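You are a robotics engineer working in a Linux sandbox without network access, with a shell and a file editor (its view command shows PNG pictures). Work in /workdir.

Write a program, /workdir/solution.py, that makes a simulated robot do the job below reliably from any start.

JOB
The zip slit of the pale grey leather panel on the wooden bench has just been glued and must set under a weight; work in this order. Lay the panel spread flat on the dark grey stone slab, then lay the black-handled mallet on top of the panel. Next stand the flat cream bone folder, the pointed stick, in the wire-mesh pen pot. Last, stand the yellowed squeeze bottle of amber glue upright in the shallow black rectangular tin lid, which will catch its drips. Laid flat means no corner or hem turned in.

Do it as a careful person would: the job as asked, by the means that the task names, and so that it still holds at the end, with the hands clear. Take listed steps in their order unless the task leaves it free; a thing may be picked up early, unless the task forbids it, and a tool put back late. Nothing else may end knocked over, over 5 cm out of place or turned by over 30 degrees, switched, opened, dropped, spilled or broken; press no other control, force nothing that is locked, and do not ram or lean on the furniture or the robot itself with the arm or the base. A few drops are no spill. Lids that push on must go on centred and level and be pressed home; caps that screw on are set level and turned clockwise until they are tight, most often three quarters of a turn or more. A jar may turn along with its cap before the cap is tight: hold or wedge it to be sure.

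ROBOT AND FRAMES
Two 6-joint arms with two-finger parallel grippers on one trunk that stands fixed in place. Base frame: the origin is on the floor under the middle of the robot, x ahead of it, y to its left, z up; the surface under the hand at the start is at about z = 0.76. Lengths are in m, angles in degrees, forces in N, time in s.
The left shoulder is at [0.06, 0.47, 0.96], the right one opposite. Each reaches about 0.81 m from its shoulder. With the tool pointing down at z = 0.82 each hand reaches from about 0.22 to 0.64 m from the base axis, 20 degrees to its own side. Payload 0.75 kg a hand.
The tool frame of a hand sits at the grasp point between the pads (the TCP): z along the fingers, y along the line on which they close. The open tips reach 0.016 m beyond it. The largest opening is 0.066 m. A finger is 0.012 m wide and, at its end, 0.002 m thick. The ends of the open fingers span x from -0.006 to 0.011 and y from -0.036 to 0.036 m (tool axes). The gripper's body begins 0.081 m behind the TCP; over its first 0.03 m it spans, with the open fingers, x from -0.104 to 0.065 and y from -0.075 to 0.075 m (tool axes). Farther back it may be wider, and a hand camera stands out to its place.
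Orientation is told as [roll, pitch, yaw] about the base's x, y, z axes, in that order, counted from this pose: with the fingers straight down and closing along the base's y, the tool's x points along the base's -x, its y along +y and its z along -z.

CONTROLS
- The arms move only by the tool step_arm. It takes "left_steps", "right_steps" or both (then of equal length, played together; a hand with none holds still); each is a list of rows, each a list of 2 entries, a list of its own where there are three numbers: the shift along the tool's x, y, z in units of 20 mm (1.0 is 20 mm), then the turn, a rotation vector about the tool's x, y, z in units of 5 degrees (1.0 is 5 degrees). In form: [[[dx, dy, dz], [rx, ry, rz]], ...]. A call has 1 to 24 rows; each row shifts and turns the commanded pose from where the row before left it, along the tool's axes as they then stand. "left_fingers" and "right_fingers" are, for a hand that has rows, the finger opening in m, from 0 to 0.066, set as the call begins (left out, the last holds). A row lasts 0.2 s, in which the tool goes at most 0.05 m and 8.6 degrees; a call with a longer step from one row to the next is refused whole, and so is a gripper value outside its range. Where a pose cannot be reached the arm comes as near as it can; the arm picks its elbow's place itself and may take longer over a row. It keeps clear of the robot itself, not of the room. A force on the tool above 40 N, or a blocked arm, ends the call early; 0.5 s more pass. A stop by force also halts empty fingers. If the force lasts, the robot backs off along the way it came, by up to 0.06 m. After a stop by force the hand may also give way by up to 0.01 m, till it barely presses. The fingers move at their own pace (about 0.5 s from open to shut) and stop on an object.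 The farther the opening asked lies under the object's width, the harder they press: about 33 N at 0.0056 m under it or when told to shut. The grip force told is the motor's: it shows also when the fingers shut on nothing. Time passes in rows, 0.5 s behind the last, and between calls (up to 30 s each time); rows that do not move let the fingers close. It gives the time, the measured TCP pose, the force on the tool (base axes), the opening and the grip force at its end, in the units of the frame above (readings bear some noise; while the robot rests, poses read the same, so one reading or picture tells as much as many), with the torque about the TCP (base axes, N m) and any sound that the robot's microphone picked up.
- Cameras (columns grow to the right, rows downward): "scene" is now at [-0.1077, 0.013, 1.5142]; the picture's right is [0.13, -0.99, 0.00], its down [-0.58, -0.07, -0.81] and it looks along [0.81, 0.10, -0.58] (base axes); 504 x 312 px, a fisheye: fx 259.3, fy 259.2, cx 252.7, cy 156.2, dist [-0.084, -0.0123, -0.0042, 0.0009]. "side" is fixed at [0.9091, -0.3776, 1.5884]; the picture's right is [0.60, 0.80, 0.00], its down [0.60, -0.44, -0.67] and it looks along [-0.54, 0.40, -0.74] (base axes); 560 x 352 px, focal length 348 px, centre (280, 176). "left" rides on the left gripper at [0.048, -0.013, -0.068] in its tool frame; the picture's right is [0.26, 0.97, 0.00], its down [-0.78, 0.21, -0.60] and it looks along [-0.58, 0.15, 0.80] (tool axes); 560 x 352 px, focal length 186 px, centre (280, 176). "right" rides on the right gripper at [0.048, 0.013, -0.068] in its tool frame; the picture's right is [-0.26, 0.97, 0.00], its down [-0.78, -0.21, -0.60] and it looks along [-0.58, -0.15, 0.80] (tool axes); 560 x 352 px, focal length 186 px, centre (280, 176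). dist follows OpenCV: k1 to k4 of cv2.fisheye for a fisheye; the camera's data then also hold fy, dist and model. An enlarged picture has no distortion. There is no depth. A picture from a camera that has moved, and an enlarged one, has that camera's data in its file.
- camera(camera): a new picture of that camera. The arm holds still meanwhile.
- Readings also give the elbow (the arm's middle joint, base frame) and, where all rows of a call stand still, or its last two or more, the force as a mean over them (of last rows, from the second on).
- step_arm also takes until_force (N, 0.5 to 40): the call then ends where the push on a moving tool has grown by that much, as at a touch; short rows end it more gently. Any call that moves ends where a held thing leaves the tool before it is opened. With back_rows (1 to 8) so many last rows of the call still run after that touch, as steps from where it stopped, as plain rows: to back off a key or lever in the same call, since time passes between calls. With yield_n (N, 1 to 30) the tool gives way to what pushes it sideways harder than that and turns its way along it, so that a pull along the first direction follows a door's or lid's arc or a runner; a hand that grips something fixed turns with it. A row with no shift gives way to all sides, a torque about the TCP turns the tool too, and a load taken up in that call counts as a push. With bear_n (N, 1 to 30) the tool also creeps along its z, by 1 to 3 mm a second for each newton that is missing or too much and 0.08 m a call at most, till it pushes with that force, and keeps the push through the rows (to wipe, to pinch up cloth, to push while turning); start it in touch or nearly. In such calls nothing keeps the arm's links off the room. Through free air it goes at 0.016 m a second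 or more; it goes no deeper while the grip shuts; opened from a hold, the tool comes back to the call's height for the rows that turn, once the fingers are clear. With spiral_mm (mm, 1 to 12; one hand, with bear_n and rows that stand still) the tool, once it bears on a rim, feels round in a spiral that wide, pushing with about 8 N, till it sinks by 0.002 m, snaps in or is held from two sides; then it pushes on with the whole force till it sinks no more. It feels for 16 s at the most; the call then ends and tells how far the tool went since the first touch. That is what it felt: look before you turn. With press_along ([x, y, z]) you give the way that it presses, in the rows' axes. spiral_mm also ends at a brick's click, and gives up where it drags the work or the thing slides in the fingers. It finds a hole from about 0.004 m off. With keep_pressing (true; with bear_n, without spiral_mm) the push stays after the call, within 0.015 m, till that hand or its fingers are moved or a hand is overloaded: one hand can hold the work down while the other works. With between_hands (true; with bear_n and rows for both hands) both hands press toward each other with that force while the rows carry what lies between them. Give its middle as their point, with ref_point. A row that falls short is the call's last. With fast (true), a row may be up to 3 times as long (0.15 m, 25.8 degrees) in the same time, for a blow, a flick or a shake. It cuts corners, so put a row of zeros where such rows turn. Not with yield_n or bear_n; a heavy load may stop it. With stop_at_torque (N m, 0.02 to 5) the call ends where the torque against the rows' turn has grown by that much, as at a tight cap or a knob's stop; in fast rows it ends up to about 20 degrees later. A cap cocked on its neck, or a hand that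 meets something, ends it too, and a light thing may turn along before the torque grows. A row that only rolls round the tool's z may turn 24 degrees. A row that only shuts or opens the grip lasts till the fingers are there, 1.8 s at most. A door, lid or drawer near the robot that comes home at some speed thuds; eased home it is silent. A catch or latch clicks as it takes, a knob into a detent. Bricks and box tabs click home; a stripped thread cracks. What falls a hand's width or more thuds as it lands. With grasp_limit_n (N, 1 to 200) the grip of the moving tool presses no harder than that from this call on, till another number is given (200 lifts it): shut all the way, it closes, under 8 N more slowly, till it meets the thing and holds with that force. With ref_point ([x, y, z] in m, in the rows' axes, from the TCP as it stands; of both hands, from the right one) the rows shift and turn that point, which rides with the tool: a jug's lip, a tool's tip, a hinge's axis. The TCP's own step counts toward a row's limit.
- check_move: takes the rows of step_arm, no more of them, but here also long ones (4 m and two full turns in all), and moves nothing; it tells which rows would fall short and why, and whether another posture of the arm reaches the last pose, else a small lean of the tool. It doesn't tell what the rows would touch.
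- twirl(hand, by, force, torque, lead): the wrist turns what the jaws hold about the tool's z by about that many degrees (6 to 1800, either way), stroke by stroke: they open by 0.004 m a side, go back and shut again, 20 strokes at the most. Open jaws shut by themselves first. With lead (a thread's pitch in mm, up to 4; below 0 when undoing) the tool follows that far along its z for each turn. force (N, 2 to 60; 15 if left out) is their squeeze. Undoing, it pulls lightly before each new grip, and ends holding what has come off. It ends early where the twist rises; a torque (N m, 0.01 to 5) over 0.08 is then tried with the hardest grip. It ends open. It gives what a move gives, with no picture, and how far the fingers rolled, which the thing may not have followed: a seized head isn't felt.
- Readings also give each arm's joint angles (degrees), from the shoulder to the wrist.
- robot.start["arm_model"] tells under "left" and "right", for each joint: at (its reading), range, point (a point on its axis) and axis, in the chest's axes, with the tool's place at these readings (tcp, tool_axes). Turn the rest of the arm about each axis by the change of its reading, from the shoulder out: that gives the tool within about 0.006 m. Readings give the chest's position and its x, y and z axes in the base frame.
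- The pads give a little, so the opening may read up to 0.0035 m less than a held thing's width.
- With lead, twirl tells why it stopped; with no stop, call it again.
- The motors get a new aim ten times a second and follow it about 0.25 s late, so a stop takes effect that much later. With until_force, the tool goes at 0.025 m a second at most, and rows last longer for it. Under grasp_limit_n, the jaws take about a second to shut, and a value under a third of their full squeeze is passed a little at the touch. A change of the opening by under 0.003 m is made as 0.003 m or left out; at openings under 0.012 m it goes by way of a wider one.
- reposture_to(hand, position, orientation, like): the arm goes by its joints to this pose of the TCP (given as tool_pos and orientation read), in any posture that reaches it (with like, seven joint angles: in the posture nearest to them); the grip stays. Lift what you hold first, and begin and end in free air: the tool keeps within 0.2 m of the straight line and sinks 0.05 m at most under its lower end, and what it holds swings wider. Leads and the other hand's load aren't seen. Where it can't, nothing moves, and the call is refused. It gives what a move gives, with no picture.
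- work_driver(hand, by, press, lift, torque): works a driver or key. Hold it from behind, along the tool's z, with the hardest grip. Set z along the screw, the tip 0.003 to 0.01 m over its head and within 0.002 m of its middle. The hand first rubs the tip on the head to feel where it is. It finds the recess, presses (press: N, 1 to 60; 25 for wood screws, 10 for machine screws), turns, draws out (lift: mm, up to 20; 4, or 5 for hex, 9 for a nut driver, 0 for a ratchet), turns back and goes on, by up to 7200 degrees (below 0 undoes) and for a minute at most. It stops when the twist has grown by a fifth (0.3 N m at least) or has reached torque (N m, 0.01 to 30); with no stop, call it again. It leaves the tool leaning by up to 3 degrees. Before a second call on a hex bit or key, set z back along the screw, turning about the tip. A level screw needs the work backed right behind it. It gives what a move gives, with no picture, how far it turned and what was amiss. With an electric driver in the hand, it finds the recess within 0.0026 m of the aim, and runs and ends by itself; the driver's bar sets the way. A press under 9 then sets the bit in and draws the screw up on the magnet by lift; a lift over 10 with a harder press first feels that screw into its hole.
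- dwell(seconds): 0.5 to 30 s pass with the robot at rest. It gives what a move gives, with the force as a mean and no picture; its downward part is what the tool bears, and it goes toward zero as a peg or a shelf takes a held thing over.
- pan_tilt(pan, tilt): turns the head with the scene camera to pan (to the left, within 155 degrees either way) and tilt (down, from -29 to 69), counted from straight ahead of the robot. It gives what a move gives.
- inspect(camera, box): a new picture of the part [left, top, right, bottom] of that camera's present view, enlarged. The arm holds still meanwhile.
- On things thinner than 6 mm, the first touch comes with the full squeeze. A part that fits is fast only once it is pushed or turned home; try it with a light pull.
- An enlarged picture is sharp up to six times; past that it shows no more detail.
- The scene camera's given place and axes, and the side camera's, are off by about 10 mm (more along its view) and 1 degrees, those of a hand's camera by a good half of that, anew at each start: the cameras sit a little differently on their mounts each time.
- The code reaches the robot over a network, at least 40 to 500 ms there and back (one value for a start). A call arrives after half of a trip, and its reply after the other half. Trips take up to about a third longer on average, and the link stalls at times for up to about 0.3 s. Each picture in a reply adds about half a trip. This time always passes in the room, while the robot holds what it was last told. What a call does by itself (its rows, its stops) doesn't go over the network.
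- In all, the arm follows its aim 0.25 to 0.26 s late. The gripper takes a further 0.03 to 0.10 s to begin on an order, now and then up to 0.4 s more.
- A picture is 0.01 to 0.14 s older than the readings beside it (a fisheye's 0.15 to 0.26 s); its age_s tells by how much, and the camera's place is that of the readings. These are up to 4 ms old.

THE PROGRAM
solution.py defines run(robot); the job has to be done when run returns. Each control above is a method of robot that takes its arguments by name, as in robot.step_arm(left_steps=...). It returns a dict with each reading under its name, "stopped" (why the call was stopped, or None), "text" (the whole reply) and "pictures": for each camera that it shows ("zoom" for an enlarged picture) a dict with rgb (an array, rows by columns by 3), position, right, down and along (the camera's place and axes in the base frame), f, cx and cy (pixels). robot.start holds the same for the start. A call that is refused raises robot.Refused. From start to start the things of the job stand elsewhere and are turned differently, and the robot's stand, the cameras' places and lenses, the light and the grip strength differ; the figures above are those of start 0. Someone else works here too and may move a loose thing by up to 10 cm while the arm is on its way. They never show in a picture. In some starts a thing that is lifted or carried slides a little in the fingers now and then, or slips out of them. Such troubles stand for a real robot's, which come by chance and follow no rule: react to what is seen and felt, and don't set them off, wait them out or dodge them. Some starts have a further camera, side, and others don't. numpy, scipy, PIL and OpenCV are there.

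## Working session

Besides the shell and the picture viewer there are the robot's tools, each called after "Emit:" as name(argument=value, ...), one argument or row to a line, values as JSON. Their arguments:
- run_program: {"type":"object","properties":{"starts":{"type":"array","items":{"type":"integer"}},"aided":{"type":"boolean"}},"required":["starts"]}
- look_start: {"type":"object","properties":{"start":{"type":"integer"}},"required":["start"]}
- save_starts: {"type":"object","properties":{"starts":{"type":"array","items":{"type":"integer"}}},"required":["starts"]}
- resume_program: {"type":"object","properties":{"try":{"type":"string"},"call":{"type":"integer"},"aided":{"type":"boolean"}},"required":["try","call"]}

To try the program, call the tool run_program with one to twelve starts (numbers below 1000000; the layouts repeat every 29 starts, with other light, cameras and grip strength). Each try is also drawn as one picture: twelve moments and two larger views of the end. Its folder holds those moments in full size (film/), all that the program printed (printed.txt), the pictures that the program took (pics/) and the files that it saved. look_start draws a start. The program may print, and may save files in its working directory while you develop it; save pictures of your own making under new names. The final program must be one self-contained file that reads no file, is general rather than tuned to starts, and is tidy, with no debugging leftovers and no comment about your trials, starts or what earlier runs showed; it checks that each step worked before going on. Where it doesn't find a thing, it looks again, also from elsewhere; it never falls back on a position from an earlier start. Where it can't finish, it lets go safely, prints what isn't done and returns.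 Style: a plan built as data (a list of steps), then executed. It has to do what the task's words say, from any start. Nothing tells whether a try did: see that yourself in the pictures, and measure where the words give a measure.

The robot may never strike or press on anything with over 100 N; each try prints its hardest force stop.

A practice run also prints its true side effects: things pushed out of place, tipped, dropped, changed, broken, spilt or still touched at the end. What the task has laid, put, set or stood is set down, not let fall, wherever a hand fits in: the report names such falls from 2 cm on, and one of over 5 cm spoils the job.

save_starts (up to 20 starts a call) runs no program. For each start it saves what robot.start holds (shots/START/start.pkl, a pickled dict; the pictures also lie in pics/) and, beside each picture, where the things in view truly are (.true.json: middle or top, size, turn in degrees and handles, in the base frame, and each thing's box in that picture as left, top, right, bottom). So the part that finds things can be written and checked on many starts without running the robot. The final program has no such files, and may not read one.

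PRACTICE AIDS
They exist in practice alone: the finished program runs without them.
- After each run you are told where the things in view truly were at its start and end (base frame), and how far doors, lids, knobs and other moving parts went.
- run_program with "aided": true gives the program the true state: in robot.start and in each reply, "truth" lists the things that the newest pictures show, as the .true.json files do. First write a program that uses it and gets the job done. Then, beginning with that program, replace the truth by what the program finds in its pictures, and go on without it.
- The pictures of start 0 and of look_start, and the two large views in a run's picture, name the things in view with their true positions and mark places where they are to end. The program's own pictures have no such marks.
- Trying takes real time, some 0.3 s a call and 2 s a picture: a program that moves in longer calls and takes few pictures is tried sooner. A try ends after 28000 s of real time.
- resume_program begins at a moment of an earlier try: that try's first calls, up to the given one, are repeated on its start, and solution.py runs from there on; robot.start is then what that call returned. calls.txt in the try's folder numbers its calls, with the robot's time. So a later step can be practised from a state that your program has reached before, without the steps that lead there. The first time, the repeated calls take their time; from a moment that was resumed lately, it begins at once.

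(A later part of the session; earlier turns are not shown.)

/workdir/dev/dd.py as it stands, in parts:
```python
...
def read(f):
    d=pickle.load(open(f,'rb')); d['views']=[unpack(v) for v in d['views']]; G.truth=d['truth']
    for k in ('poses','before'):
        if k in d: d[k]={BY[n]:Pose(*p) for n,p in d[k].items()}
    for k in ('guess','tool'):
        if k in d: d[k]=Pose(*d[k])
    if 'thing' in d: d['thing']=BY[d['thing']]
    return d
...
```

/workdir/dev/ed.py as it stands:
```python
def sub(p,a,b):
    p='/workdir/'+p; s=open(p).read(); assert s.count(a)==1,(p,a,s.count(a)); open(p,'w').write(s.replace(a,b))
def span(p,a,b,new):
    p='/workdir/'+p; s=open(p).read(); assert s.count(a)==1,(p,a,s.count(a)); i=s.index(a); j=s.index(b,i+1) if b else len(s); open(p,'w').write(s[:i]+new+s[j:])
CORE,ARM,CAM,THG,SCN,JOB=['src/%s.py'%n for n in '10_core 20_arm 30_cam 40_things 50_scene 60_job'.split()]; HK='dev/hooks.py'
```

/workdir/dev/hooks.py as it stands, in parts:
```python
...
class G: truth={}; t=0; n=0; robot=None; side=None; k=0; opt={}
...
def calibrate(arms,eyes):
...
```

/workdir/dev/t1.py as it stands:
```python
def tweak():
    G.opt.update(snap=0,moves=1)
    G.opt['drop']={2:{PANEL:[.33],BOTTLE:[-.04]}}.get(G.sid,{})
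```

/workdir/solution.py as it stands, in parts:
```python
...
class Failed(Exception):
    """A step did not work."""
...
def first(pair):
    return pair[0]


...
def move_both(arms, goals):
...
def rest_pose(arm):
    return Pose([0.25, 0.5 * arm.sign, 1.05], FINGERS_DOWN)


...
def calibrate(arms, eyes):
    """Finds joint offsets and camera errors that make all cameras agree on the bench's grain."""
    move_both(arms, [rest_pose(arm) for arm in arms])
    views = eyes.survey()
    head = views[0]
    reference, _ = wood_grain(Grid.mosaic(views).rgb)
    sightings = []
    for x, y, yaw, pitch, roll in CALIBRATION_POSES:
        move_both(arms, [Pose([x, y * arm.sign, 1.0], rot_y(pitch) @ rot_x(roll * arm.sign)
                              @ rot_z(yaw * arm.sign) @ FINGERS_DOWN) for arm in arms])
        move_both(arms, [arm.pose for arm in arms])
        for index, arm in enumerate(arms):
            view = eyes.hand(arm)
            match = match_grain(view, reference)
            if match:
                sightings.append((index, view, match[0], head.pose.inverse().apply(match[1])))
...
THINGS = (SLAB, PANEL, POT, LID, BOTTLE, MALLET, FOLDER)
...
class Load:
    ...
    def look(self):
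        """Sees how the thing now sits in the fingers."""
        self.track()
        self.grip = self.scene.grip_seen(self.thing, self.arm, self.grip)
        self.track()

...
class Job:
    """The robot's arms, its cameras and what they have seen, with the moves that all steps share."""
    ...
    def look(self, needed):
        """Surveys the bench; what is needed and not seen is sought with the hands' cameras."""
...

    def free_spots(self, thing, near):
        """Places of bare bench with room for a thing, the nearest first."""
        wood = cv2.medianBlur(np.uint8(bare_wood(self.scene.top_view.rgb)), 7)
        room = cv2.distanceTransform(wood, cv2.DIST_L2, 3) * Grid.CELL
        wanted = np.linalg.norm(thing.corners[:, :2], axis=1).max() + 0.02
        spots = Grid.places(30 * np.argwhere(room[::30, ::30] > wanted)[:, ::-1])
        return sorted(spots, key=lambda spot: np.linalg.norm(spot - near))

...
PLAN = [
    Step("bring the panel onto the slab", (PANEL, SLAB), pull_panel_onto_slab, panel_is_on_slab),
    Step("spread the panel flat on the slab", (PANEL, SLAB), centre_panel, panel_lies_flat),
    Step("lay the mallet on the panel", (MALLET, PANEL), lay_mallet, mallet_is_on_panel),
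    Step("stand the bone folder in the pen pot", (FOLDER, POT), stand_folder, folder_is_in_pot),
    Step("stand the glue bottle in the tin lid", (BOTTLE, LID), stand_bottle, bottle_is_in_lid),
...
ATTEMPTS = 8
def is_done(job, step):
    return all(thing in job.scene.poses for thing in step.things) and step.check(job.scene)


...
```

```bash
cd /workdir && sed -n 1,40p src/10_core.py; cat src/20_arm.py
```

```text
from collections import namedtuple
from heapq import heappop, heappush
from itertools import islice, product

import cv2
import numpy as np
from scipy.ndimage import gaussian_filter1d
from scipy.optimize import least_squares
from scipy.spatial import ConvexHull
from scipy.spatial.transform import Rotation

BENCH_Z = 0.76
UP = np.array([0.0, 0.0, 1.0])
FINGERS_DOWN = np.diag([-1.0, 1.0, -1.0])
FULL_OPEN = 0.066
TIP_REACH = 0.0155
PAD_DEPTH = 0.009
STILL = [[0.0, 0.0, 0.0], [0.0, 0.0, 0.0]]


class Failed(Exception):
    """A step did not work."""


class Moved(Failed):
    """A thing is not where it was last seen."""


# ---------------------------------------------------------------- geometry

def first(pair):
    return pair[0]


def vec(*values):
    return np.array(values, float)


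def unit(v):
    return v / np.linalg.norm(v)


STRETCHED = 62  # below this elbow reading the arm counts as nearly straight


def rod(start, end, count):
    """A row of balls between two, each given as x, y, z and radius in mm."""
    return np.linspace(start, end, count) / 1000


# Half a finger, from the face of its pad, and the gripper's body, in the tool's axes
FINGER_BALLS = np.vstack([rod((2, 3, 11, 4), (7, 8, -14, 8), 5),
                          rod((8, 9.5, -20, 9.5), (18, 13, -66, 13), 6)])
BODY_BALLS = np.vstack([rod((-22, -58, -90, 18), (-22, 58, -90, 18), 8),
                        rod((12, -58, -90, 18), (12, 58, -90, 18), 8),
                        rod((52, -13, -84, 16), (52, 13, -84, 16), 3),
                        rod((-92, 0, -118, 32), (-45, 0, -118, 32), 3),
                        rod((0, 0, -120, 40), (0, 0, -200, 40), 4)])


def rows_between(start, end, least=0):
    count = int(max(least, *np.divide(start.gap(end), (0.048, 8.4)))) + 1
    stops = [start.toward(end, share) for share in np.linspace(0, 1, count + 1)]
    changes = [before.inverse() * after for before, after in zip(stops, stops[1:])]
    return [[(change.p / 0.02).tolist(), (turn_of(change.R) / 5).tolist()] for change in changes]


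class Arm:
    """One arm, commanded in true poses: its joint offsets are taken out of the readings."""

    def __init__(self, robot, side):
        self.robot, self.side = robot, side
        self.sign = 1 if side == "left" else -1
        self.linkage = Linkage(robot.start["arm_model"][side], robot.start["chest position"])
        self.offsets = np.zeros(6)
        self.mount_error = np.zeros(6)
        self.ways = np.zeros(6)
        self.misses = []
        self.note(robot.start)

    def note(self, reply):
        def reading(name):
            return reply[f"{self.side}_{name}"]

        angles = Rotation.from_euler("xyz", reading("orientation"), degrees=True)
        self.read = Pose(reading("tool_pos"), angles.as_matrix() @ FINGERS_DOWN)
        self.read_joints = self.linkage.inverse(self.read)
        if self.read_joints is None:
            told = np.array(reading("joint angles"))
            self.read_joints = told[Linkage.MOVING] * self.linkage.signs
        self.opening = reading("gripper_width")
        self.squeeze = reading("grip_force")
        self.force = np.array(reading("ft_force"))
        self.reply = reply

    @property
    def pose(self):
        return self.linkage.forward(self.read_joints + self.offsets)

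    @property
    def holding(self):
        return self.opening > 0.0008 and self.squeeze > 2

    def reach(self, pose):
        return np.linalg.norm((pose.p - self.linkage.shoulder)[:2])

    def leeway(self, pose):
        """Degrees left before a joint's limit or a straight elbow or wrist; below 0 out of reach."""
        q = self.linkage.inverse(pose)
        if q is None:
            return -np.inf
        q = q - self.offsets
        low, high = self.linkage.limits.T
        return min(*np.minimum(q - low, high - q) * (1, 3, 1, 1, 1, 0.5), q[2] - 18, q[4] - 5)

    def balls(self, pose, opening):
        """Balls (x, y, z, radius) that fill the fingers, the hand and the arm at this pose."""
        finger = FINGER_BALLS + (0, opening / 2, 0, 0)
        hand = np.vstack([finger * (x, y, 1, 1) for x in (-1, 1) for y in (-1, 1)] + [BODY_BALLS])
        hand[:, :3] = pose.apply(hand[:, :3])
        q = self.linkage.inverse(pose)
        if q is None:
            return hand
        elbow, shoulder = vec(*self.linkage.elbow(q), 0.05), vec(*self.linkage.shoulder, 0.05)
        return np.vstack([hand, np.linspace(hand[-1], elbow, 8), np.linspace(elbow, shoulder, 8)])

    def swing(self, start, goal, step=0.04, turn=7.0):
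        """Poses from start to goal with all joints turning evenly, or None if out of range."""
        if self.leeway(goal) < 0:
            return None
        ends = [self.linkage.inverse(pose) for pose in (start, goal)]
        samples = [self.linkage.forward(q) for q in np.linspace(*ends, 9)]
        gaps = np.array([a.gap(b) for a, b in zip(samples, samples[1:])]) / (step, turn)
        count = int(8 * gaps.max()) + 1
        return [self.linkage.forward(q) for q in np.linspace(*ends, count + 1)[1:]]

    def line(self, start, goal, step=0.04, turn=7.0, bulge=0.0, margin=0):
        """Poses along a straight or bulging way from start to goal, or None if the arm can't follow."""
        short = turn_of(start.R.T @ goal.R)
        angle = np.linalg.norm(short)
        ways = [short] if angle < 30 else [short, short * (angle - 360) / angle]
        length = np.linalg.norm(goal.p - start.p + 3 * bulge)
        for way in ways:
            count = int(max(length / step, np.linalg.norm(way) / turn)) + 1
            poses = [Pose(start.p + s * (goal.p - start.p) + 4 * s * (1 - s) * bulge,
                          start.R @ rot_about(s * way))
                     for s in np.linspace(0, 1, count + 1)[1:]]
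            if all(self.leeway(pose) > margin for pose in poses):
                joints = [self.linkage.inverse(pose) for pose in poses]
                if np.all(abs(np.diff(joints, axis=0)) < 60):
                    return poses
        return None

    def staggered(self, poses):
        """The same way, but with shoulder and elbow taking turns where the arm is nearly straight.

        There the friction of both, turning against each other, would read as a hard push.
        """
        path = []
        for start, end in zip([self.pose] + poses, poses):
            ends = np.array([self.linkage.inverse(start), self.linkage.inverse(end)])
            shoulder, elbow = (ends[1] - ends[0])[1:3]
            limit = STRETCHED if elbow > 0 else STRETCHED - 12
            if shoulder * elbow > 0 or abs(elbow) < 2 or ends[:, 2].min() > limit:
                path.append(end)
                continue
            marks, joints = np.linspace(*ends, int(abs(shoulder) / 4) + 2), []
            for before, after in zip(marks, marks[1:]):
                corner = (before + after) / 2
                corner[1:3] = np.minimum(before, after)[1:3]
                joints += [*np.linspace(before, corner, 4)[1:], *np.linspace(corner, after, 4)[1:]]
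            for index, q in enumerate(joints, 1):
                axes = start.toward(end, index / len(joints)).R
                path.append(Pose(self.linkage.wrist(q), axes).backed(-self.linkage.hand))
        return path

    def rows_through(self, poses):
        """Rows along these poses.

        A joint that turns back is led by most of its friction's slack, and the shoulder raises
        a load slowly where it is far out.
        """
        rows, last, before, lead = [], self.read, self.read_joints, np.zeros(6)
        for pose in self.staggered(poses):
            q = self.linkage.inverse(pose) - self.offsets
            ways = np.sign(q - before) * (abs(q - before) > 0.05)
            if q[2] < STRETCHED and ways[1] * ways[2] == 0:
                ways[1:3] = ways[1] + ways[2]
            ways = np.where(ways, ways, self.ways)
            reach = self.reach(pose.backed(self.linkage.hand))
            lead += (ways - self.ways) * vec(0.08, 2.1 * reach, 1.1 * reach, 0.1, 0.25, 0.1)
            aim = self.linkage.forward(q + lead)
            hoist = (before[1] - q[1]) / np.interp(self.reach(pose), (0.45, 0.62), (4, 1))
            rows += rows_between(last, aim, self.holding * hoist)
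            last, before, self.ways = aim, q, ways
        return rows

    def play(self, rows, opening=None, **options):
        """Runs the rows; gives the reason if they were stopped."""
        if opening is not None:
            options[f"{self.side}_fingers"] = opening
        for at in range(0, len(rows), 24):
            options[f"{self.side}_steps"] = rows[at:at + 24]
            reply = self.robot.step_arm(**options)
            self.note(reply)
            if reply["stopped"]:
                self.ways = np.zeros(6)
                return reply["stopped"]
        return None

    def follow(self, poses, **options):
        """Goes along the poses. A stop of the nearly straight arm may be mere friction: it goes on."""
        for _ in range(4):
            stopped = self.play(self.rows_through(poses), **options)
            if not stopped:
                return
            if "force" not in stopped or self.read_joints[2] > STRETCHED + 8:
                break
            gaps = [np.dot(self.pose.gap(pose), (1, 0.003)) for pose in poses]
            poses = poses[np.argmin(gaps):]
        raise Failed(stopped.split(";")[0])

    def move(self, goal, step=0.04, turn=7.0, **options):
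        poses = self.line(self.pose, goal, step, turn, margin=-5)
        if poses is None:
            raise Failed(f"the {self.side} hand cannot reach {goal.p.round(3)}")
        self.follow(poses, **options)

    def press(self, force):
        """Bears down with this force, evenly on both fingertips."""
        for _ in range(10):
            tilt = np.degrees(self.pose.R[2, 1])
            if abs(tilt) < 0.12 and self.force[2] > force - 2:
                break
            sink = np.clip((force - self.force[2]) / 2500, -0.003, 0.005)
            self.play([[(-sink / 0.02 * self.pose.R[2]).tolist(), [1.3 * tilt / 5, 0, 0]]])

    def fingers(self, opening, **options):
        return self.play([STILL] * 5, opening, **options)

    def check_hold(self, thing):
        if not self.holding:
            raise Failed(f"the {thing.name} is not in the {self.side} hand")


def move_both(arms, goals):
    lines = [arm.line(arm.pose, goal) or arm.swing(arm.pose, goal) or []
             for arm, goal in zip(arms, goals)]
    rows = [arm.rows_through(line) for arm, line in zip(arms, lines)]
    count = max(map(len, rows))
    rows = [r + [STILL] * (count - len(r)) for r in rows]
    for at in range(0, count, 24):
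        reply = arms[0].robot.step_arm(
            **{f"{arm.side}_steps": r[at:at + 24] for arm, r in zip(arms, rows)})
        for arm in arms:
            arm.note(reply)
```

```bash
cd /workdir && cat src/50_scene.py
```

```text
# ---------------------------------------------------------------- keeping track of the things

LEVEL_AXES = np.eye(3)[:2]


def lattice(reach, step, *axes):
    """All shifts along these axes, in steps, out to reach either way."""
    marks = np.arange(-reach, reach + step / 2, step)
    return np.array(list(product(marks, repeat=len(axes)))) @ np.array(axes)


def turned_about(pose, point, turn):
    pivot = Pose(point, rot_about(turn))
    return pivot * pose.shifted(-pivot.p)


def level(place, yaw):
    return Pose(place, rot_z(yaw))


def leaning_folder(yaw, lean, gap=0.0):
    """The folder's pose in the pot's axes: its point on the floor, its face this far from the rim."""
    foot = 0.092 * np.tan(np.radians(lean)) - 0.033 + gap
    return (level([0, 0, 0], yaw) * Pose([foot, 0, FLOOR_THICKNESS], rot_y(90 - lean))
            * Pose([-FOLDER_HALF, 0, -0.0035]))


class Draped(Thing):
    """The panel's shape, bent to follow the heights that a function gives."""

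    def __init__(self, heights):
        self.heights = heights
        super().__init__(PANEL.name, PANEL.period, *PANEL.pieces)

    def outline(self, pose, eye, spacing):
        points, normals, colours = PANEL.outline(pose, eye, spacing)
        points[:, 2] += self.heights(points) - pose.p[2]
        return points, normals, colours


class Scene:
    """Where the things were last seen, and what share of their edges was found (their support)."""

    def __init__(self, arms, eyes):
        self.arms, self.eyes = arms, eyes
        self.poses, self.support = {}, {}
        self.top_view = self.bench = None

    def __getitem__(self, thing):
        if thing not in self.poses:
            raise Failed(f"the {thing.name} was not found")
        return self.poses[thing]

    def without(self, *things):
        return {thing: pose for thing, pose in self.poses.items() if thing not in things}

    def inset(self, thing, point):
        """How far a point lies inside a thing's outline, seen from above."""
        if thing not in self.poses:
            return np.full(np.shape(point)[:-1], -np.inf)
        piece = thing.pieces[-1]
        walls = abs(piece.normals[:, 2]) < 0.5
        local = self[thing].inverse().apply(point) * (1, 1, 0)
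        return -(local @ piece.normals[walls].T + piece.depths[walls]).max(axis=-1)

    def ground(self, thing, points):
        """The height of what would bear a thing at these points."""
        heights = BENCH_Z + 0 * points[..., 0]
        if thing in (MALLET, FOLDER, BOTTLE):
            heights += (SLAB_TOP - BENCH_Z) * (self.inset(SLAB, points) > 0)
            in_lid = self.inset(LID, points) > 0
            heights += (FLOOR_THICKNESS if thing is BOTTLE else LID.corners[:, 2].max()) * in_lid
            heights += PANEL_THICKNESS * (self.inset(PANEL, points) > 0)
        return heights

    def drape(self, points):
        """The height at these points of a panel that hangs over the slab's edge."""
        beyond = -self.inset(SLAB, points)
        return SLAB_TOP - np.interp(beyond, (0.005, 0.03, 0.075, 0.1), (0, 0.007, 0.026, 0.03))

    def settled(self, thing, place, yaw):
        """The pose in which a thing comes to rest here, level or propped up on an edge."""
        pose = level(place, yaw)
        if thing is PANEL and self.inset(SLAB, pose.apply(PANEL.skin)).max() > 0.004:
            return pose.at_height(self.drape(pose.apply([PINCH_SPOT, PINCH_SPOT * (-1, 1, 1)])).max())
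        if thing not in UNDERSIDES:
            return pose.at_height(self.ground(thing, pose.p))
        marks, gaps = np.transpose(UNDERSIDES[thing]) / 1000
        along = np.arange(marks[0], marks[-1] + 0.001, 0.001)
        needed = self.ground(thing, pose.p + along[:, None] * pose.R[:, 0])
        slopes = np.linspace(-0.4, 0.4, 81)
        heights = np.max(needed - np.interp(along, marks, gaps) - np.outer(slopes, along), axis=1)
        balance = MALLET_BALANCE[0] if thing is MALLET else 0
        best = np.argmin(heights + slopes * balance)
        return pose.at_height(heights[best]) * Pose([0, 0, 0], rot_y(-bearing([1, slopes[best]])))

    def keep(self, thing, pose, support):
        """Notes a fitted pose if the pictures bear it out. Gives None if they can't tell."""
        if np.isnan(support):
            return None
        before = self.support[thing] if thing in self.poses else 1
        found = support > np.clip(0.78 * before, 0.5, 0.64)
        if found:
            self.poses[thing], self.support[thing] = pose, support
        return found

    def locate(self, thing, guess, views):
        """Looks for a resting thing near a guessed pose."""
        others = self.without(thing)
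        ray, yaw = views[0].pose.p - guess.p, bearing(guess.R[:, 0])
        height = self.settled(thing, guess.p, yaw).p[2]
        place = guess.p + ray / ray[2] * (height - guess.p[2])
        poses = [self.settled(thing, place, yaw + turn)
                 for turn in (0, -2.5, 2.5, -5, 5, -8, 8)[:thing.period]]
        shape = Draped(self.drape) if thing is PANEL and height > BENCH_Z else thing
        _, guess = best_match(shape, views, poses, lattice(0.012, 0.002, *LEVEL_AXES), 0.002)
        pose, support = fit(shape, guess, views, RESTING, others)
        if thing is BOTTLE and support < 0.9 and self.meets_an_edge(pose):
            poses = [turned_about(pose, pose.p + 0.05 * UP, tilt * heading(way)).shifted(0.005 * UP)
                     for tilt in (5, 10, 15, 20) for way in range(0, 360, 30)]
            _, guess = best_match(thing, views, poses, lattice(0.016, 0.002, *LEVEL_AXES), 0.002)
            tilted = fit(thing, guess, views, TILTED, others)
            if tilted[1] > support + 0.08:
                pose, support = tilted
        return self.keep(thing, pose, support)

    def meets_an_edge(self, bottle):
        return any(abs(self.inset(thing, bottle.p)) < 0.034 for thing in (LID, SLAB))

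    def locate_in_pot(self, expected):
        """Looks for the folder leaning in the pen pot: a smooth cream stripe across the mesh."""
        poses = [self[POT] * leaning_folder(yaw, lean) * Pose([0, side / 1000, 0])
                 for yaw, lean, side in product(range(0, 360, 5), range(11, 37, 4), range(-12, 13, 6))]
        line = np.linspace((-0.065, 0, 0.004), (-0.005, 0, 0.004), 61)
        colours = self.top_view.colours_at(np.array([pose.apply(line) for pose in poses]))
        smooth = np.linalg.norm(colours[:, 2:] - colours[:, :-2], axis=-1) < 0.03
        scores = np.mean(smooth & (likeness(colours[:, 1:-1], CREAM) > 0.5), axis=1)
        if scores.max() > (0.45 if expected else 0.68):
            self.poses[FOLDER], self.support[FOLDER] = poses[scores.argmax()], 0

    def folder_is_in_pot(self):
        if FOLDER not in self.poses:
            return False
        foot, top = sorted(self[FOLDER].apply([[-FOLDER_HALF, 0, 0], [FOLDER_HALF, 0, 0]]),
                           key=lambda end: end[2])
        return self.inset(POT, foot) > -0.012 and foot[2] < BENCH_Z + 0.02 < top[2] - 0.08

    def locate_folded(self):
        """Takes the largest broad pale patch around the slab for a panel that has lost its shape."""
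        places = self[SLAB].p + lattice(0.3, 0.002, *LEVEL_AXES).reshape(301, 301, 3)
        places[..., 2] = self.drape(places)
        pale = np.uint8(likeness(self.top_view.colours_at(places), PALE) > 0.9)
        broad = cv2.morphologyEx(cv2.medianBlur(pale, 9), cv2.MORPH_OPEN,
                                 cv2.getStructuringElement(cv2.MORPH_ELLIPSE, (23, 23)))
        count, labels = cv2.connectedComponents(broad)
        if count > 1:
            spots = max((places[labels == label] for label in range(1, count)), key=len)
            middle = spots.mean(axis=0)
            along = np.linalg.eigh(np.cov(spots[:, :2].T))[1][:, 1]
            pose = level(middle, bearing(along)) * Pose([0, -PINCH_SPOT[1], 0])
            self.poses[PANEL], self.support[PANEL] = pose.at_height(spots[:, 2].max()), 0

    def face_shows_all_round(self):
        """Whether the panel's face is seen all along its rim, with no corner or hem turned in."""
        rim, normals = PANEL.pieces[-1].outline(9 * UP, 0.004)
        points = self[PANEL].apply(rim - 0.01 * normals)
        colours = self.top_view.colours_at(points[None])[0]
        odd = np.linalg.norm(colours - np.median(colours, axis=0), axis=1) > 0.3
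        odd &= in_sight(self.top_view, points, self.without(PANEL))
        return self.support[PANEL] > 0 and np.convolve(np.tile(odd, 2), np.ones(10)).max() < 8

    def has_room(self, thing, pose):
        """Whether a thing could be at this pose without lying inside one of the others."""
        points = pose.apply(thing.skin)
        return all(np.mean(other.distance(place, points) < -0.004) < 0.15
                   for other, place in self.without(thing).items())

    def search(self, thing, view, area):
        found = guesses(thing, view, area)
        if thing is LID and BOTTLE in self.poses:
            under = [level(self[BOTTLE].p, yaw).at_height(BENCH_Z) for yaw in range(0, 180, 5)]
            found.append(best_match(LID, [view], under, lattice(0.024, 0.004, *LEVEL_AXES), 0.004))
        for score, guess in sorted(found, key=first, reverse=True)[:3]:
            if score > 0.43 and self.locate(thing, guess, [view]):
                if self.has_room(thing, self[thing]):
                    return True
                del self.poses[thing]
        return False

    def survey(self, held=None):
        """Looks over the whole bench. A thing that an arm hides is taken to be where it was."""
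        self.top_view = Grid.mosaic(self.eyes.survey())
        wood = cv2.erode(np.uint8(bare_wood(self.top_view.rgb)), np.ones((9, 9), np.uint8))
        self.bench = cv2.fillConvexPoly(wood * 0, cv2.convexHull(cv2.findNonZero(wood)), 1) > 0
        self.bench &= Grid.within(vec(0.25, -0.1, 0), 0.7)
        was_in_pot = self.folder_is_in_pot()
        for thing, pose in self.without(held).items():
            if held and self.stays(thing, [self.top_view]):
                continue
            doubtful = pose.R[2, 2] < 0.9 or not self.support[thing]
            if doubtful or self.locate(thing, pose, [self.top_view]) is False:
                del self.poses[thing]
        for thing in THINGS:
            if thing is FOLDER and thing not in self.poses and POT in self.poses:
                self.locate_in_pot(was_in_pot)
            if thing not in self.poses:
                self.search(thing, self.top_view, self.bench)
            if thing is PANEL and thing not in self.poses and SLAB in self.poses:
                self.locate_folded()

    def views_of(self, thing, pose, arm):
        return [self.eyes.head(pose.apply(thing.middle), thing.radius + 0.04), self.eyes.hand(arm)]

    def confirm(self, thing, arm):
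        """The thing's pose, from a fresh look with the head and a hand."""
        pose = self[thing]
        if self.support[thing] and self.locate(thing, pose, self.views_of(thing, pose, arm)) is False:
            raise Moved(f"the {thing.name} is no longer where it was")
        return self[thing]

    def stays(self, thing, views):
        """Whether what these views show of a thing agrees with where it was last seen."""
        _, support = fit(thing, self[thing], views, RESTING / 100, self.without(thing))
        return np.isnan(support) or support >= 0.65 * self.support[thing]

    def has_stayed(self, thing, arm):
        return self.stays(thing, self.views_of(thing, self[thing], arm))

    def grip_seen(self, thing, arm, grip):
        """The tool's pose on the thing that it holds, as the cameras show it now."""
        tool, others = arm.pose, self.without(thing)
        guess, pads = tool * grip.inverse(), grip.backed(-PAD_DEPTH).p
        views = self.views_of(thing, guess, arm)
        pose, support = fit(thing, guess, views, HELD[thing], others, pads)
        if support < 0.85:
            poses = [turned_about(guess, guess.apply(pads), angle * tool.R[:, 1])
                     for angle in range(-42, 43, 3)]
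            shifts = lattice(0.03, 0.002, guess.R[:, 2 if thing is BOTTLE else 0])
            slid = fit(thing, best_match(thing, views, poses, shifts, 0.003)[1], views, HELD[thing],
                       others, pads)
            if slid[1] > support + 0.1:
                pose, support = slid
        return pose.inverse() * tool if support > 0.6 else grip


# ---------------------------------------------------------------- planning

APPROACH = 0.05
LIFT = 0.03
HOIST_REACH = 0.62


def as_balls(points):
    return np.pad(points, ((0, 0), (0, 1)))


def clearance(balls, obstacles):
    """The narrowest gap between these balls and the things or the robot's base."""
    middles, radii = balls[:, :3], balls[:, 3]
    gaps = [np.min(BASE_PLATE.distance(middles) - radii)]
    for thing, pose in obstacles.items():
        near = np.linalg.norm(middles - pose.apply(thing.middle), axis=1) < thing.radius + 0.1
        if near.any():
            gaps.append(np.min(thing.distance(pose, middles[near]) - radii[near]))
    return min(gaps)


def awkwardness(arm, pose, opening, obstacles):
    """The cost of gripping or letting go at this pose; infinite where it can't be done."""
    stops = pose, pose.backed(APPROACH / 2), pose.backed(APPROACH), pose.shifted(1.5 * LIFT * UP)
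    leeway = min(map(arm.leeway, stops)) if arm.leeway(pose) > 1 else 0
    if leeway < 1:
        return np.inf
    balls = np.vstack([arm.balls(stop, opening) for stop in stops])
    body = balls[balls[:, 3] > 0.015]
    gap = min(clearance(balls, obstacles), np.min(body[:, 2] - body[:, 3]) - BENCH_Z)
    if gap < 0.002:
        return np.inf
    stretch = max(STRETCHED - arm.linkage.inverse(pose)[2], 0)
    misses = sum(np.all(np.less(pose.gap(miss), (0.03, 10))) for miss in arm.misses)
    return (2000 * max(0.02 - gap, 0) + max(22 - leeway, 0) ** 2 / 8 + stretch + stretch ** 2 / 15
            + 100 * misses)


def moves(arms, source, grips, targets, opening, obstacles):
    """Yields (cost, arm, grip, target) for a thing that lies at source, the cheapest first."""
    holds = [(cost + awkwardness(arm, source * grip, opening, obstacles), arm, grip)
             for arm, (cost, grip) in product(arms, grips)]
    return placings([hold for hold in holds if hold[0] < np.inf], source, targets, opening, obstacles)


def placings(holds, source, targets, opening, obstacles):
    """Yields (cost, arm, grip, target) for these costed holds on a thing, the cheapest first."""
    queue = []
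    for (cost, arm, grip), (extra, target) in product(holds, targets):
        heappush(queue, (cost + extra, len(queue), False, arm, grip, target))
    while queue:
        cost, order, complete, arm, grip, target = heappop(queue)
        if complete:
            yield cost, arm, grip, target
            continue
        cost += awkwardness(arm, target * grip, opening, obstacles)
        if cost < np.inf:
            turns = arm.linkage.inverse(target * grip) - arm.linkage.inverse(source * grip)
            cost += 0.15 * abs(turns).sum()
            heappush(queue, (cost, order, True, arm, grip, target))


def raised(arm, pose, height):
    """The pose at this height at least, drawn in toward the shoulder as far as the reach asks."""
    pose = pose.at_height(max(pose.p[2], height))
    inward = heading(bearing(arm.linkage.shoulder - pose.p))
    tries = (pose.shifted(distance * inward) for distance in np.arange(0, 0.2, 0.01))
    return next((pose for pose in tries if arm.leeway(pose) > 1), pose)


def chained(legs):
    return None if None in legs else [pose for leg in legs for pose in leg]


def empty_route(arm, start, goal, obstacles):
    """Poses that take an empty hand over the top of everything."""
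    routes = []
    for height in (0.99, 1.04, 0.94):
        up, over = raised(arm, start, height), raised(arm, goal, height)
        for across in (arm.line, arm.swing):
            poses = chained([arm.line(start, up) or arm.swing(start, up), across(up, over),
                             arm.line(over, goal)])
            if poses:
                gap = clearance(np.vstack([arm.balls(pose, 0.04) for pose in poses]), obstacles)
                routes.append((len(poses) + 3000 * max(0.025 - gap, 0), poses))
    if not routes:
        raise Failed(f"the {arm.side} hand has no way to {goal.p.round(2)}")
    return min(routes, key=first)[1]


def loaded_balls(arm, poses, thing, grip):
    load = grip.inverse().apply(thing.skin)
    return np.vstack([part for pose in poses
                      for part in (arm.balls(pose, 0.02), as_balls(pose.apply(load)))])


def loaded_route(arm, start, goal, thing, grip, obstacles):
    """Poses that carry a thing as low as is clear, or None. Only the folder may tip on the way."""
    def gap_along(poses):
        balls = loaded_balls(arm, poses, thing, grip)
        return min(clearance(balls, obstacles), np.min(balls[:, 2] - balls[:, 3]) - BENCH_Z + 0.008)

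    wanted = min(0.025, gap_along([start, goal]) - 0.003)
    aside = heading(bearing(goal.p - start.p) + 90)
    for height in min(start.p[2], goal.p[2]) + np.arange(0, 0.3, 0.02):
        up, over = raised(arm, start, height), raised(arm, goal, height)
        ways = [arm.line(up, over, 0.02, 5, bulge * aside) for bulge in (0, 0.05, -0.05, 0.1, -0.1)]
        if thing is FOLDER:
            ways.append(arm.swing(up, over, 0.02, 5))
        for way in ways:
            poses = way and chained([arm.line(start, up, 0.02), way, arm.line(over, goal, 0.02)])
            if poses and gap_along(poses) > wanted:
                return poses
    return None


def grip_at(point, yaw, pitch, roll=0):
    """A tool pose that has this point between the middles of the pads.

    The fingers lean toward the bearing yaw by pitch and sideways by roll. Both ways round.
    """
    axes = rot_z(yaw) @ rot_x(roll) @ rot_y(-pitch) @ FINGERS_DOWN
    return [Pose(point, axes @ rot_z(flip)).backed(PAD_DEPTH) for flip in (0, 180)]


def tip_height(grip, opening):
    """The height of the lowest corner of the open fingertips."""
    half = opening / 2 + 0.002
    return grip.apply(list(product((-0.006, 0.006), (-half, half), [TIP_REACH])))[:, 2].min()


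def standoff(thing, grip):
    """How far back from its grip a hand that leans sideways must be to open clear of the ground."""
    return min(tip_height(grip, OPENING[thing]), 0) / grip.R[2, 2]


def low_grips(point, opening, height, pitches, rolls=(0,)):
    """Costed grips across a lying thing, with the fingertips at least this high over its ground."""
    return [(abs(pitch) + 1.5 * abs(roll),
             grip.backed(min(tip_height(grip, opening) - height, 0) / grip.R[2, 2]))
            for pitch in pitches for roll in rolls for grip in grip_at(point, 0, pitch, roll)]


# The fingers' opening on the way in, where they are deepest, and as told for a full squeeze
OPENING = {PANEL: 0.04, MALLET: 0.03, FOLDER: 0.034, BOTTLE: 0.056}
SNUG = {**OPENING, MALLET: 0.019}
SHUT = {MALLET: 0.0, FOLDER: 0.0, BOTTLE: 0.022}
GRIPS = {
    MALLET: low_grips(MALLET_BALANCE, SNUG[MALLET], 0.002, range(-40, 41, 10), range(-40, 41, 8)),
    FOLDER: [(35 - pitch + 1000 * (along + 0.056), grip)
             for pitch in range(-35, 36, 7) for along in (-0.056, -0.04, 0, 0.035)
             for _, grip in low_grips([along, 0, 0.004], SNUG[FOLDER], 0.0005, [pitch])],
    BOTTLE: [(abs(pitch - 20) / 2, grip) for yaw in range(0, 360, 12)
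             for pitch in (10, 22, 34, 46, 56, 64, 72, 80)
             for grip in grip_at([0, 0, 0.113], yaw, pitch)],
}
```

```bash
cd /workdir && cat dev/hooks.py
```

```text
# ======== development hooks (never part of the final program)
import pickle, time, os, json
np.set_printoptions(precision=1,suppress=True,linewidth=200)
NAMES={SLAB:'granite slab',PANEL:'bag panel in work',LID:'lift-off lid of the ink pad',POT:'pen pot',BOTTLE:'used glue bottle',MALLET:'two-faced mallet',FOLDER:'blunt bone folder'}
class G: truth={}; t=0; n=0; robot=None; side=None; k=0; opt={}
def log(*a):
    with open('log.txt','a') as f: print('%.0f'%G.t,*a,file=f)
class Spy:
    def __init__(s,r): s.r=r; s.start=r.start; s.Refused=r.Refused; s.see(r.start)
    def see(s,rep):
        for t in rep.get('truth',[]):
            if 'centre' in t: G.truth[t['name']]=t
        G.t=rep.get('time',G.t)
        x=[l for l in rep.get('text','').split('\n') if l.startswith(('sound','heard','stopped','note')) or 'short' in l or 'thud' in l]
        if x: log('   !',' '.join(x)[:170])
    def __getattr__(s,n):
        def f(**k):
            rep=getattr(s.r,n)(**k); s.see(rep); return rep
        return f
def save(rgb,name):
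    G.n+=1; cv2.imwrite('s%02d_%s.png'%(G.n,name),np.ascontiguousarray(rgb[:,:,::-1]))
def snap(P,name,half=60):
    c=G.side
    if c is None or not G.opt.get('snap'): return
    u,v=View.of(c).project(np.array(P,float)); H,W=c['rgb'].shape[:2]
    u=np.clip(u,half,W-half); v=np.clip(v,half*.63,H-half*.63)
    save(G.robot.inspect(camera='side',box=[int(u-half),int(v-half*.62),int(u+half),int(v+half*.62)])['pictures']['zoom']['rgb'],name)
def versus(thing,P):
    if thing.name=='panel': thing=PANEL
    t=G.truth.get(NAMES[thing])
    if not t: return ''
    mid={PANEL:(0,-.006,.001),BOTTLE:(0,0,.059),MALLET:(0,0,.012),POT:(0,0,.049),FOLDER:(0,0,.0035)}.get(thing,thing.middle)
    d=1000*(P.apply(mid)-t['centre']); tl=np.degrees(np.arccos(np.clip(P.R[2,2],-1,1)))
    if thing is PANEL:
        o=np.array(t['own_corners']); return 'err %s %.1f top %s open %s cz %s'%(d,wrap(bearing(P.R[:,0])-90-bearing(o[2]+o[3]-o[0]-o[1])),t['top_z'],t['lies_open'],(1000*o[:,2]).astype(int))
    return 'err %s %.1f tilt %.0f/%s'%(d,wrap(bearing(P.R[:,0])-t['yaw'],min(90,thing.period)),tl,t['tilt'])
_fit=fit
def fit(thing,pose,views,spread,*r):
    P,sup=_fit(thing,pose,views,spread,*r); G.k+=1
    if len(views)>1 or sup<0.85 or thing.name in [t.name for t in G.opt.get('step',())]:
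        log('  fit#%d'%G.k,thing.name,len(views),'held' if spread is not RESTING else '','%.2f'%sup,(1000*P.p).round(),'%.0f'%bearing(P.R[:,0]),versus(thing,P))
    return P,sup
def pack(v): return dict(rgb=cv2.imencode('.png',np.uint8(v.rgb))[1],pose=(v.pose.p,v.pose.R),K=v.K,balls=v.arm_balls)
def dump(name,scene,**k):
    G.n+=1; pickle.dump(dict(k,poses={t.name:(p.p,p.R) for t,p in scene.poses.items()},truth=G.truth),open('d%03d_%s.pkl'%(G.n,name),'wb'))
_views_of=Scene.views_of
def views_of(s,thing,pose,arm):
    vs=_views_of(s,thing,pose,arm); P=arm.pose
    dump(thing.name.split()[-1],s,thing=thing.name,guess=(pose.p,pose.R),tool=(P.p,P.R),opening=arm.opening,squeeze=arm.squeeze,views=[pack(v) for v in vs]); return vs
Scene.views_of=views_of
_gs=Scene.grip_seen
def grip_seen(s,thing,arm,grip):
    r=_gs(s,thing,arm,grip); log('  HELD',thing.name,'before:',versus(thing,arm.pose*grip.inverse()),'after:',versus(thing,arm.pose*r.inverse()),'w%.1f'%(1000*arm.opening)); return r
Scene.grip_seen=grip_seen
_survey=Scene.survey
def survey(s,*a,**k):
    before={t.name:(p.p,p.R) for t,p in s.poses.items()}; t=time.process_time(); r=_survey(s,*a,**k)
    dump('survey',s,before=before,views=[pack(s.top_view)]); log('survey d%d missing'%G.n,[t.name for t in THINGS if t not in s.poses],'cpu %.0f'%(time.process_time()-t)); return r
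Scene.survey=survey
def state(a): return '%s %s F%s w%.1f'%(a.side[0],1000*a.pose.p,a.force.round(),1000*a.opening)
_follow=Arm.follow
def follow(a,poses,**o):
    try: return _follow(a,poses,**o)
    finally:
        if G.opt.get('moves') and poses: log('   mv',len(poses),state(a),'off',1000*(a.pose.p-poses[-1].p),'%.1f'%a.pose.gap(poses[-1])[1],'e%d'%a.read_joints[2])
        if a.squeeze>5 and G.opt.get('snap',0)>1: snap(a.pose.p,'mv')
        if G.opt.get('watch') and POT in G.opt.get('step',()): G.robot.camera(camera=a.side); log('     ',*[(G.truth[NAMES[t]]['centre'],G.truth[NAMES[t]]['tilt']) for t in (POT,FOLDER)])
Arm.follow=follow
_fingers=Arm.fingers
def fingers(a,w,**o):
    b=state(a); r=_fingers(a,w,**o); log('  fingers',b,'->',state(a)); snap(a.pose.p,'open' if w else 'shut'); return r
Arm.fingers=fingers
_play=Arm.play
def play(a,rows,opening=None,**o):
    D=G.opt.get('drop',{}); t=G.opt.get('step',[0])[0]
    if a.holding and D.get(t) and opening is None:
        run=np.cumsum([0.02*np.linalg.norm(r[0]) for r in rows]); k=int(np.searchsorted(run,D[t][0]))
        if D[t][0]<0:
            P=a.pose; k=len(rows); run=run*0
            for i,(d,w) in enumerate(rows):
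                P=P*Pose(0.02*np.array(d),rot_about(5*np.array(w)))
                if np.hypot(*(P.p-G.truth[NAMES[G.opt['step'][1]]]['centre'])[:2])<-D[t][0]: k=i; break
        if k<len(rows):
            D[t].pop(0); _play(a,rows[:k],**o); _play(a,rows[k:k+2],a.opening+0.012,**o); a.opening=0; log('DROP',t.name,state(a)); snap(a.pose.p*(1,1,0)+(0,0,.8),'drop',90); return 'dropped on purpose'
        if rows: D[t][0]-=run[-1]
    return _play(a,rows,opening,**o)
Arm.play=play
_calibrate=calibrate
def calibrate(arms,eyes):
    f='/workdir/dev/cal/%s.npy'%G.key
    if os.path.exists(f) and not G.opt.get('recal'):
        x=np.load(f).reshape(5,6); eyes.head_error=x[0]
        for i,a in enumerate(arms): a.offsets,a.mount_error=x[1+2*i:3+2*i]
        move_both(arms,[rest_pose(a) for a in arms])
    else:
        _calibrate(arms,eyes); np.save(os.path.basename(f),np.hstack([eyes.head_error]+[v for a in arms for v in (a.offsets,a.mount_error)]))
    log('cal',eyes.head_error,*[a.offsets for a in arms])
_mg=match_grain
def match_grain(v,r):
    m=_mg(v,r); log('  grain',m and len(m[0])); return m
_carry_out=carry_out
def carry_out(job,step,*a,**k):
    G.opt['step']=step.things; log('STEP',step.what); r=_carry_out(job,step,*a,**k); log('STEP ->',r); return r
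_run=run
def run(robot):
    G.robot=Spy(robot); G.side=robot.start['pictures'].get('side'); G.key='_'.join(map(str,robot.start['left_tool_pos']))
    G.sid=json.load(open('/workdir/dev/ids.json')).get(G.key); t=time.time()
    if 'tweak' in globals(): tweak()
    _run(G.robot); log('wall',time.time()-t,'cpu',time.process_time())
```

```bash
cd /workdir && python - <<'E'
exec(open('dev/ed.py').read())
sub(CAM,"""    move_both(arms, [rest_pose(arm) for arm in arms])

    spread =""","""    move_both(arms, [rest_pose(arm) for arm in arms])
    for index, arm in enumerate(arms):
        if sum(first(sighting) == index for sighting in sightings) < 3:
            raise Failed(f"the {arm.side} hand's camera shows too little of the bench's grain")

    spread =""")
sub(JOB,"""    def free_spots(self""",'''    def get_ready(self):
        calibrate(self.arms, self.eyes)
        self.look(THINGS)

    def free_spots(self''')
span(JOB,"def carry_out(",None,'''def attempt(job, what, action):
    """Whether an action ran to its end; a trouble that cut it short is printed."""
    try:
        action(job)
    except job.troubles as trouble:
        print(f"While trying to {what}: {trouble}.")
        return False
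    return True


def carry_out(job, step):
    """Tries a step till a look with empty hands shows it done."""
    for _ in range(ATTEMPTS):
        if is_done(job, step):
            break
        for action in step.do, Job.put_back, Job.let_go, Job.rest:
            attempt(job, step.what, action)
        attempt(job, step.what, lambda job: job.look(step.things))
    return is_done(job, step)


def run(robot):
    job = Job(robot)
    if any(attempt(job, "get ready", Job.get_ready) for _ in range(2)):
        for step in PLAN:
            if not carry_out(job, step):
                break
    left = [step.what for step in PLAN if not is_done(job, step)]
    print("Not done: " + "; ".join(left) + "." if left else "The job is done.")
''')
open('dev/t1.py','w').write("def tweak():\n    G.opt.update(snap=0,moves=1)\n")
E
cat src/*.py dev/hooks.py dev/t1.py > solution.py; python -c "import solution"; ls dev/cal | wc -l; cat dev/mstat.py; cat dev/moved.py
```

```text
19
exec(open('/workdir/dev/dd.py').read())
import re
for r in sorted(sum([glob.glob('/workdir/runs/'+a) for a in sys.argv[1:]],[])):
    fs=sorted(glob.glob(r+'/d*.pkl')); last=None
    L=open(r+'/log.txt').read()
    if 'STEP lay the mallet' not in L: continue
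    L=L[L.index('STEP lay the mallet'):]; L=L[:L.index('STEP ->')]
    sh=[m for m in re.findall(r'-> [lr] \[ *\S+ +\S+ +(\S+) *\] F\[.*?\] w(\S+)',L) if float(m[1])<16 and float(m[0])<795]
    k=0; sq=0
    for f in fs:
        d=pickle.load(open(f,'rb'))
        if d.get('thing')=='mallet' and d['opening']>0.02: last=d; continue
        if last is None: continue
        ok=d.get('thing')=='mallet'
        M=Pose(*last['guess']); T=Pose(*last['tool']); g=(M.inverse()*T.backed(-0.032)); G.truth=last['truth']
        print(r[14:],'OK  ' if ok else 'SLIP','roll %3.0f pitch %3.0f'%(np.degrees(np.arctan2(g.R[1,2],-g.R[2,2])),np.degrees(np.arcsin(g.R[0,2]))),sh[k] if k<len(sh) else None,'sq',d.get('squeeze'),d.get('opening'),'tilt',d['truth'][NAMES[MALLET]]['tilt'])
        k+=1; last=None
exec(open('/workdir/dev/dd.py').read())
for r in sorted(glob.glob(sys.argv[1])):
    s=int(r.split('start')[-1]); T=truth(s%29); seen={}
    for f in sorted(glob.glob(r+'/d*.pkl')):
        d=pickle.load(open(f,'rb'))
        for n,t in d['truth'].items():
            if n in T and n not in seen and np.linalg.norm(np.subtract(t['centre'],T[n]['centre']))>0.012 and 'nozzle' not in n: seen[n]=os.path.basename(f)[:-4]+str((100*np.subtract(t['centre'],T[n]['centre'])).round().astype(int))
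    print(s,'; '.join(n.split()[1]+' '+v for n,v in seen.items()))
```

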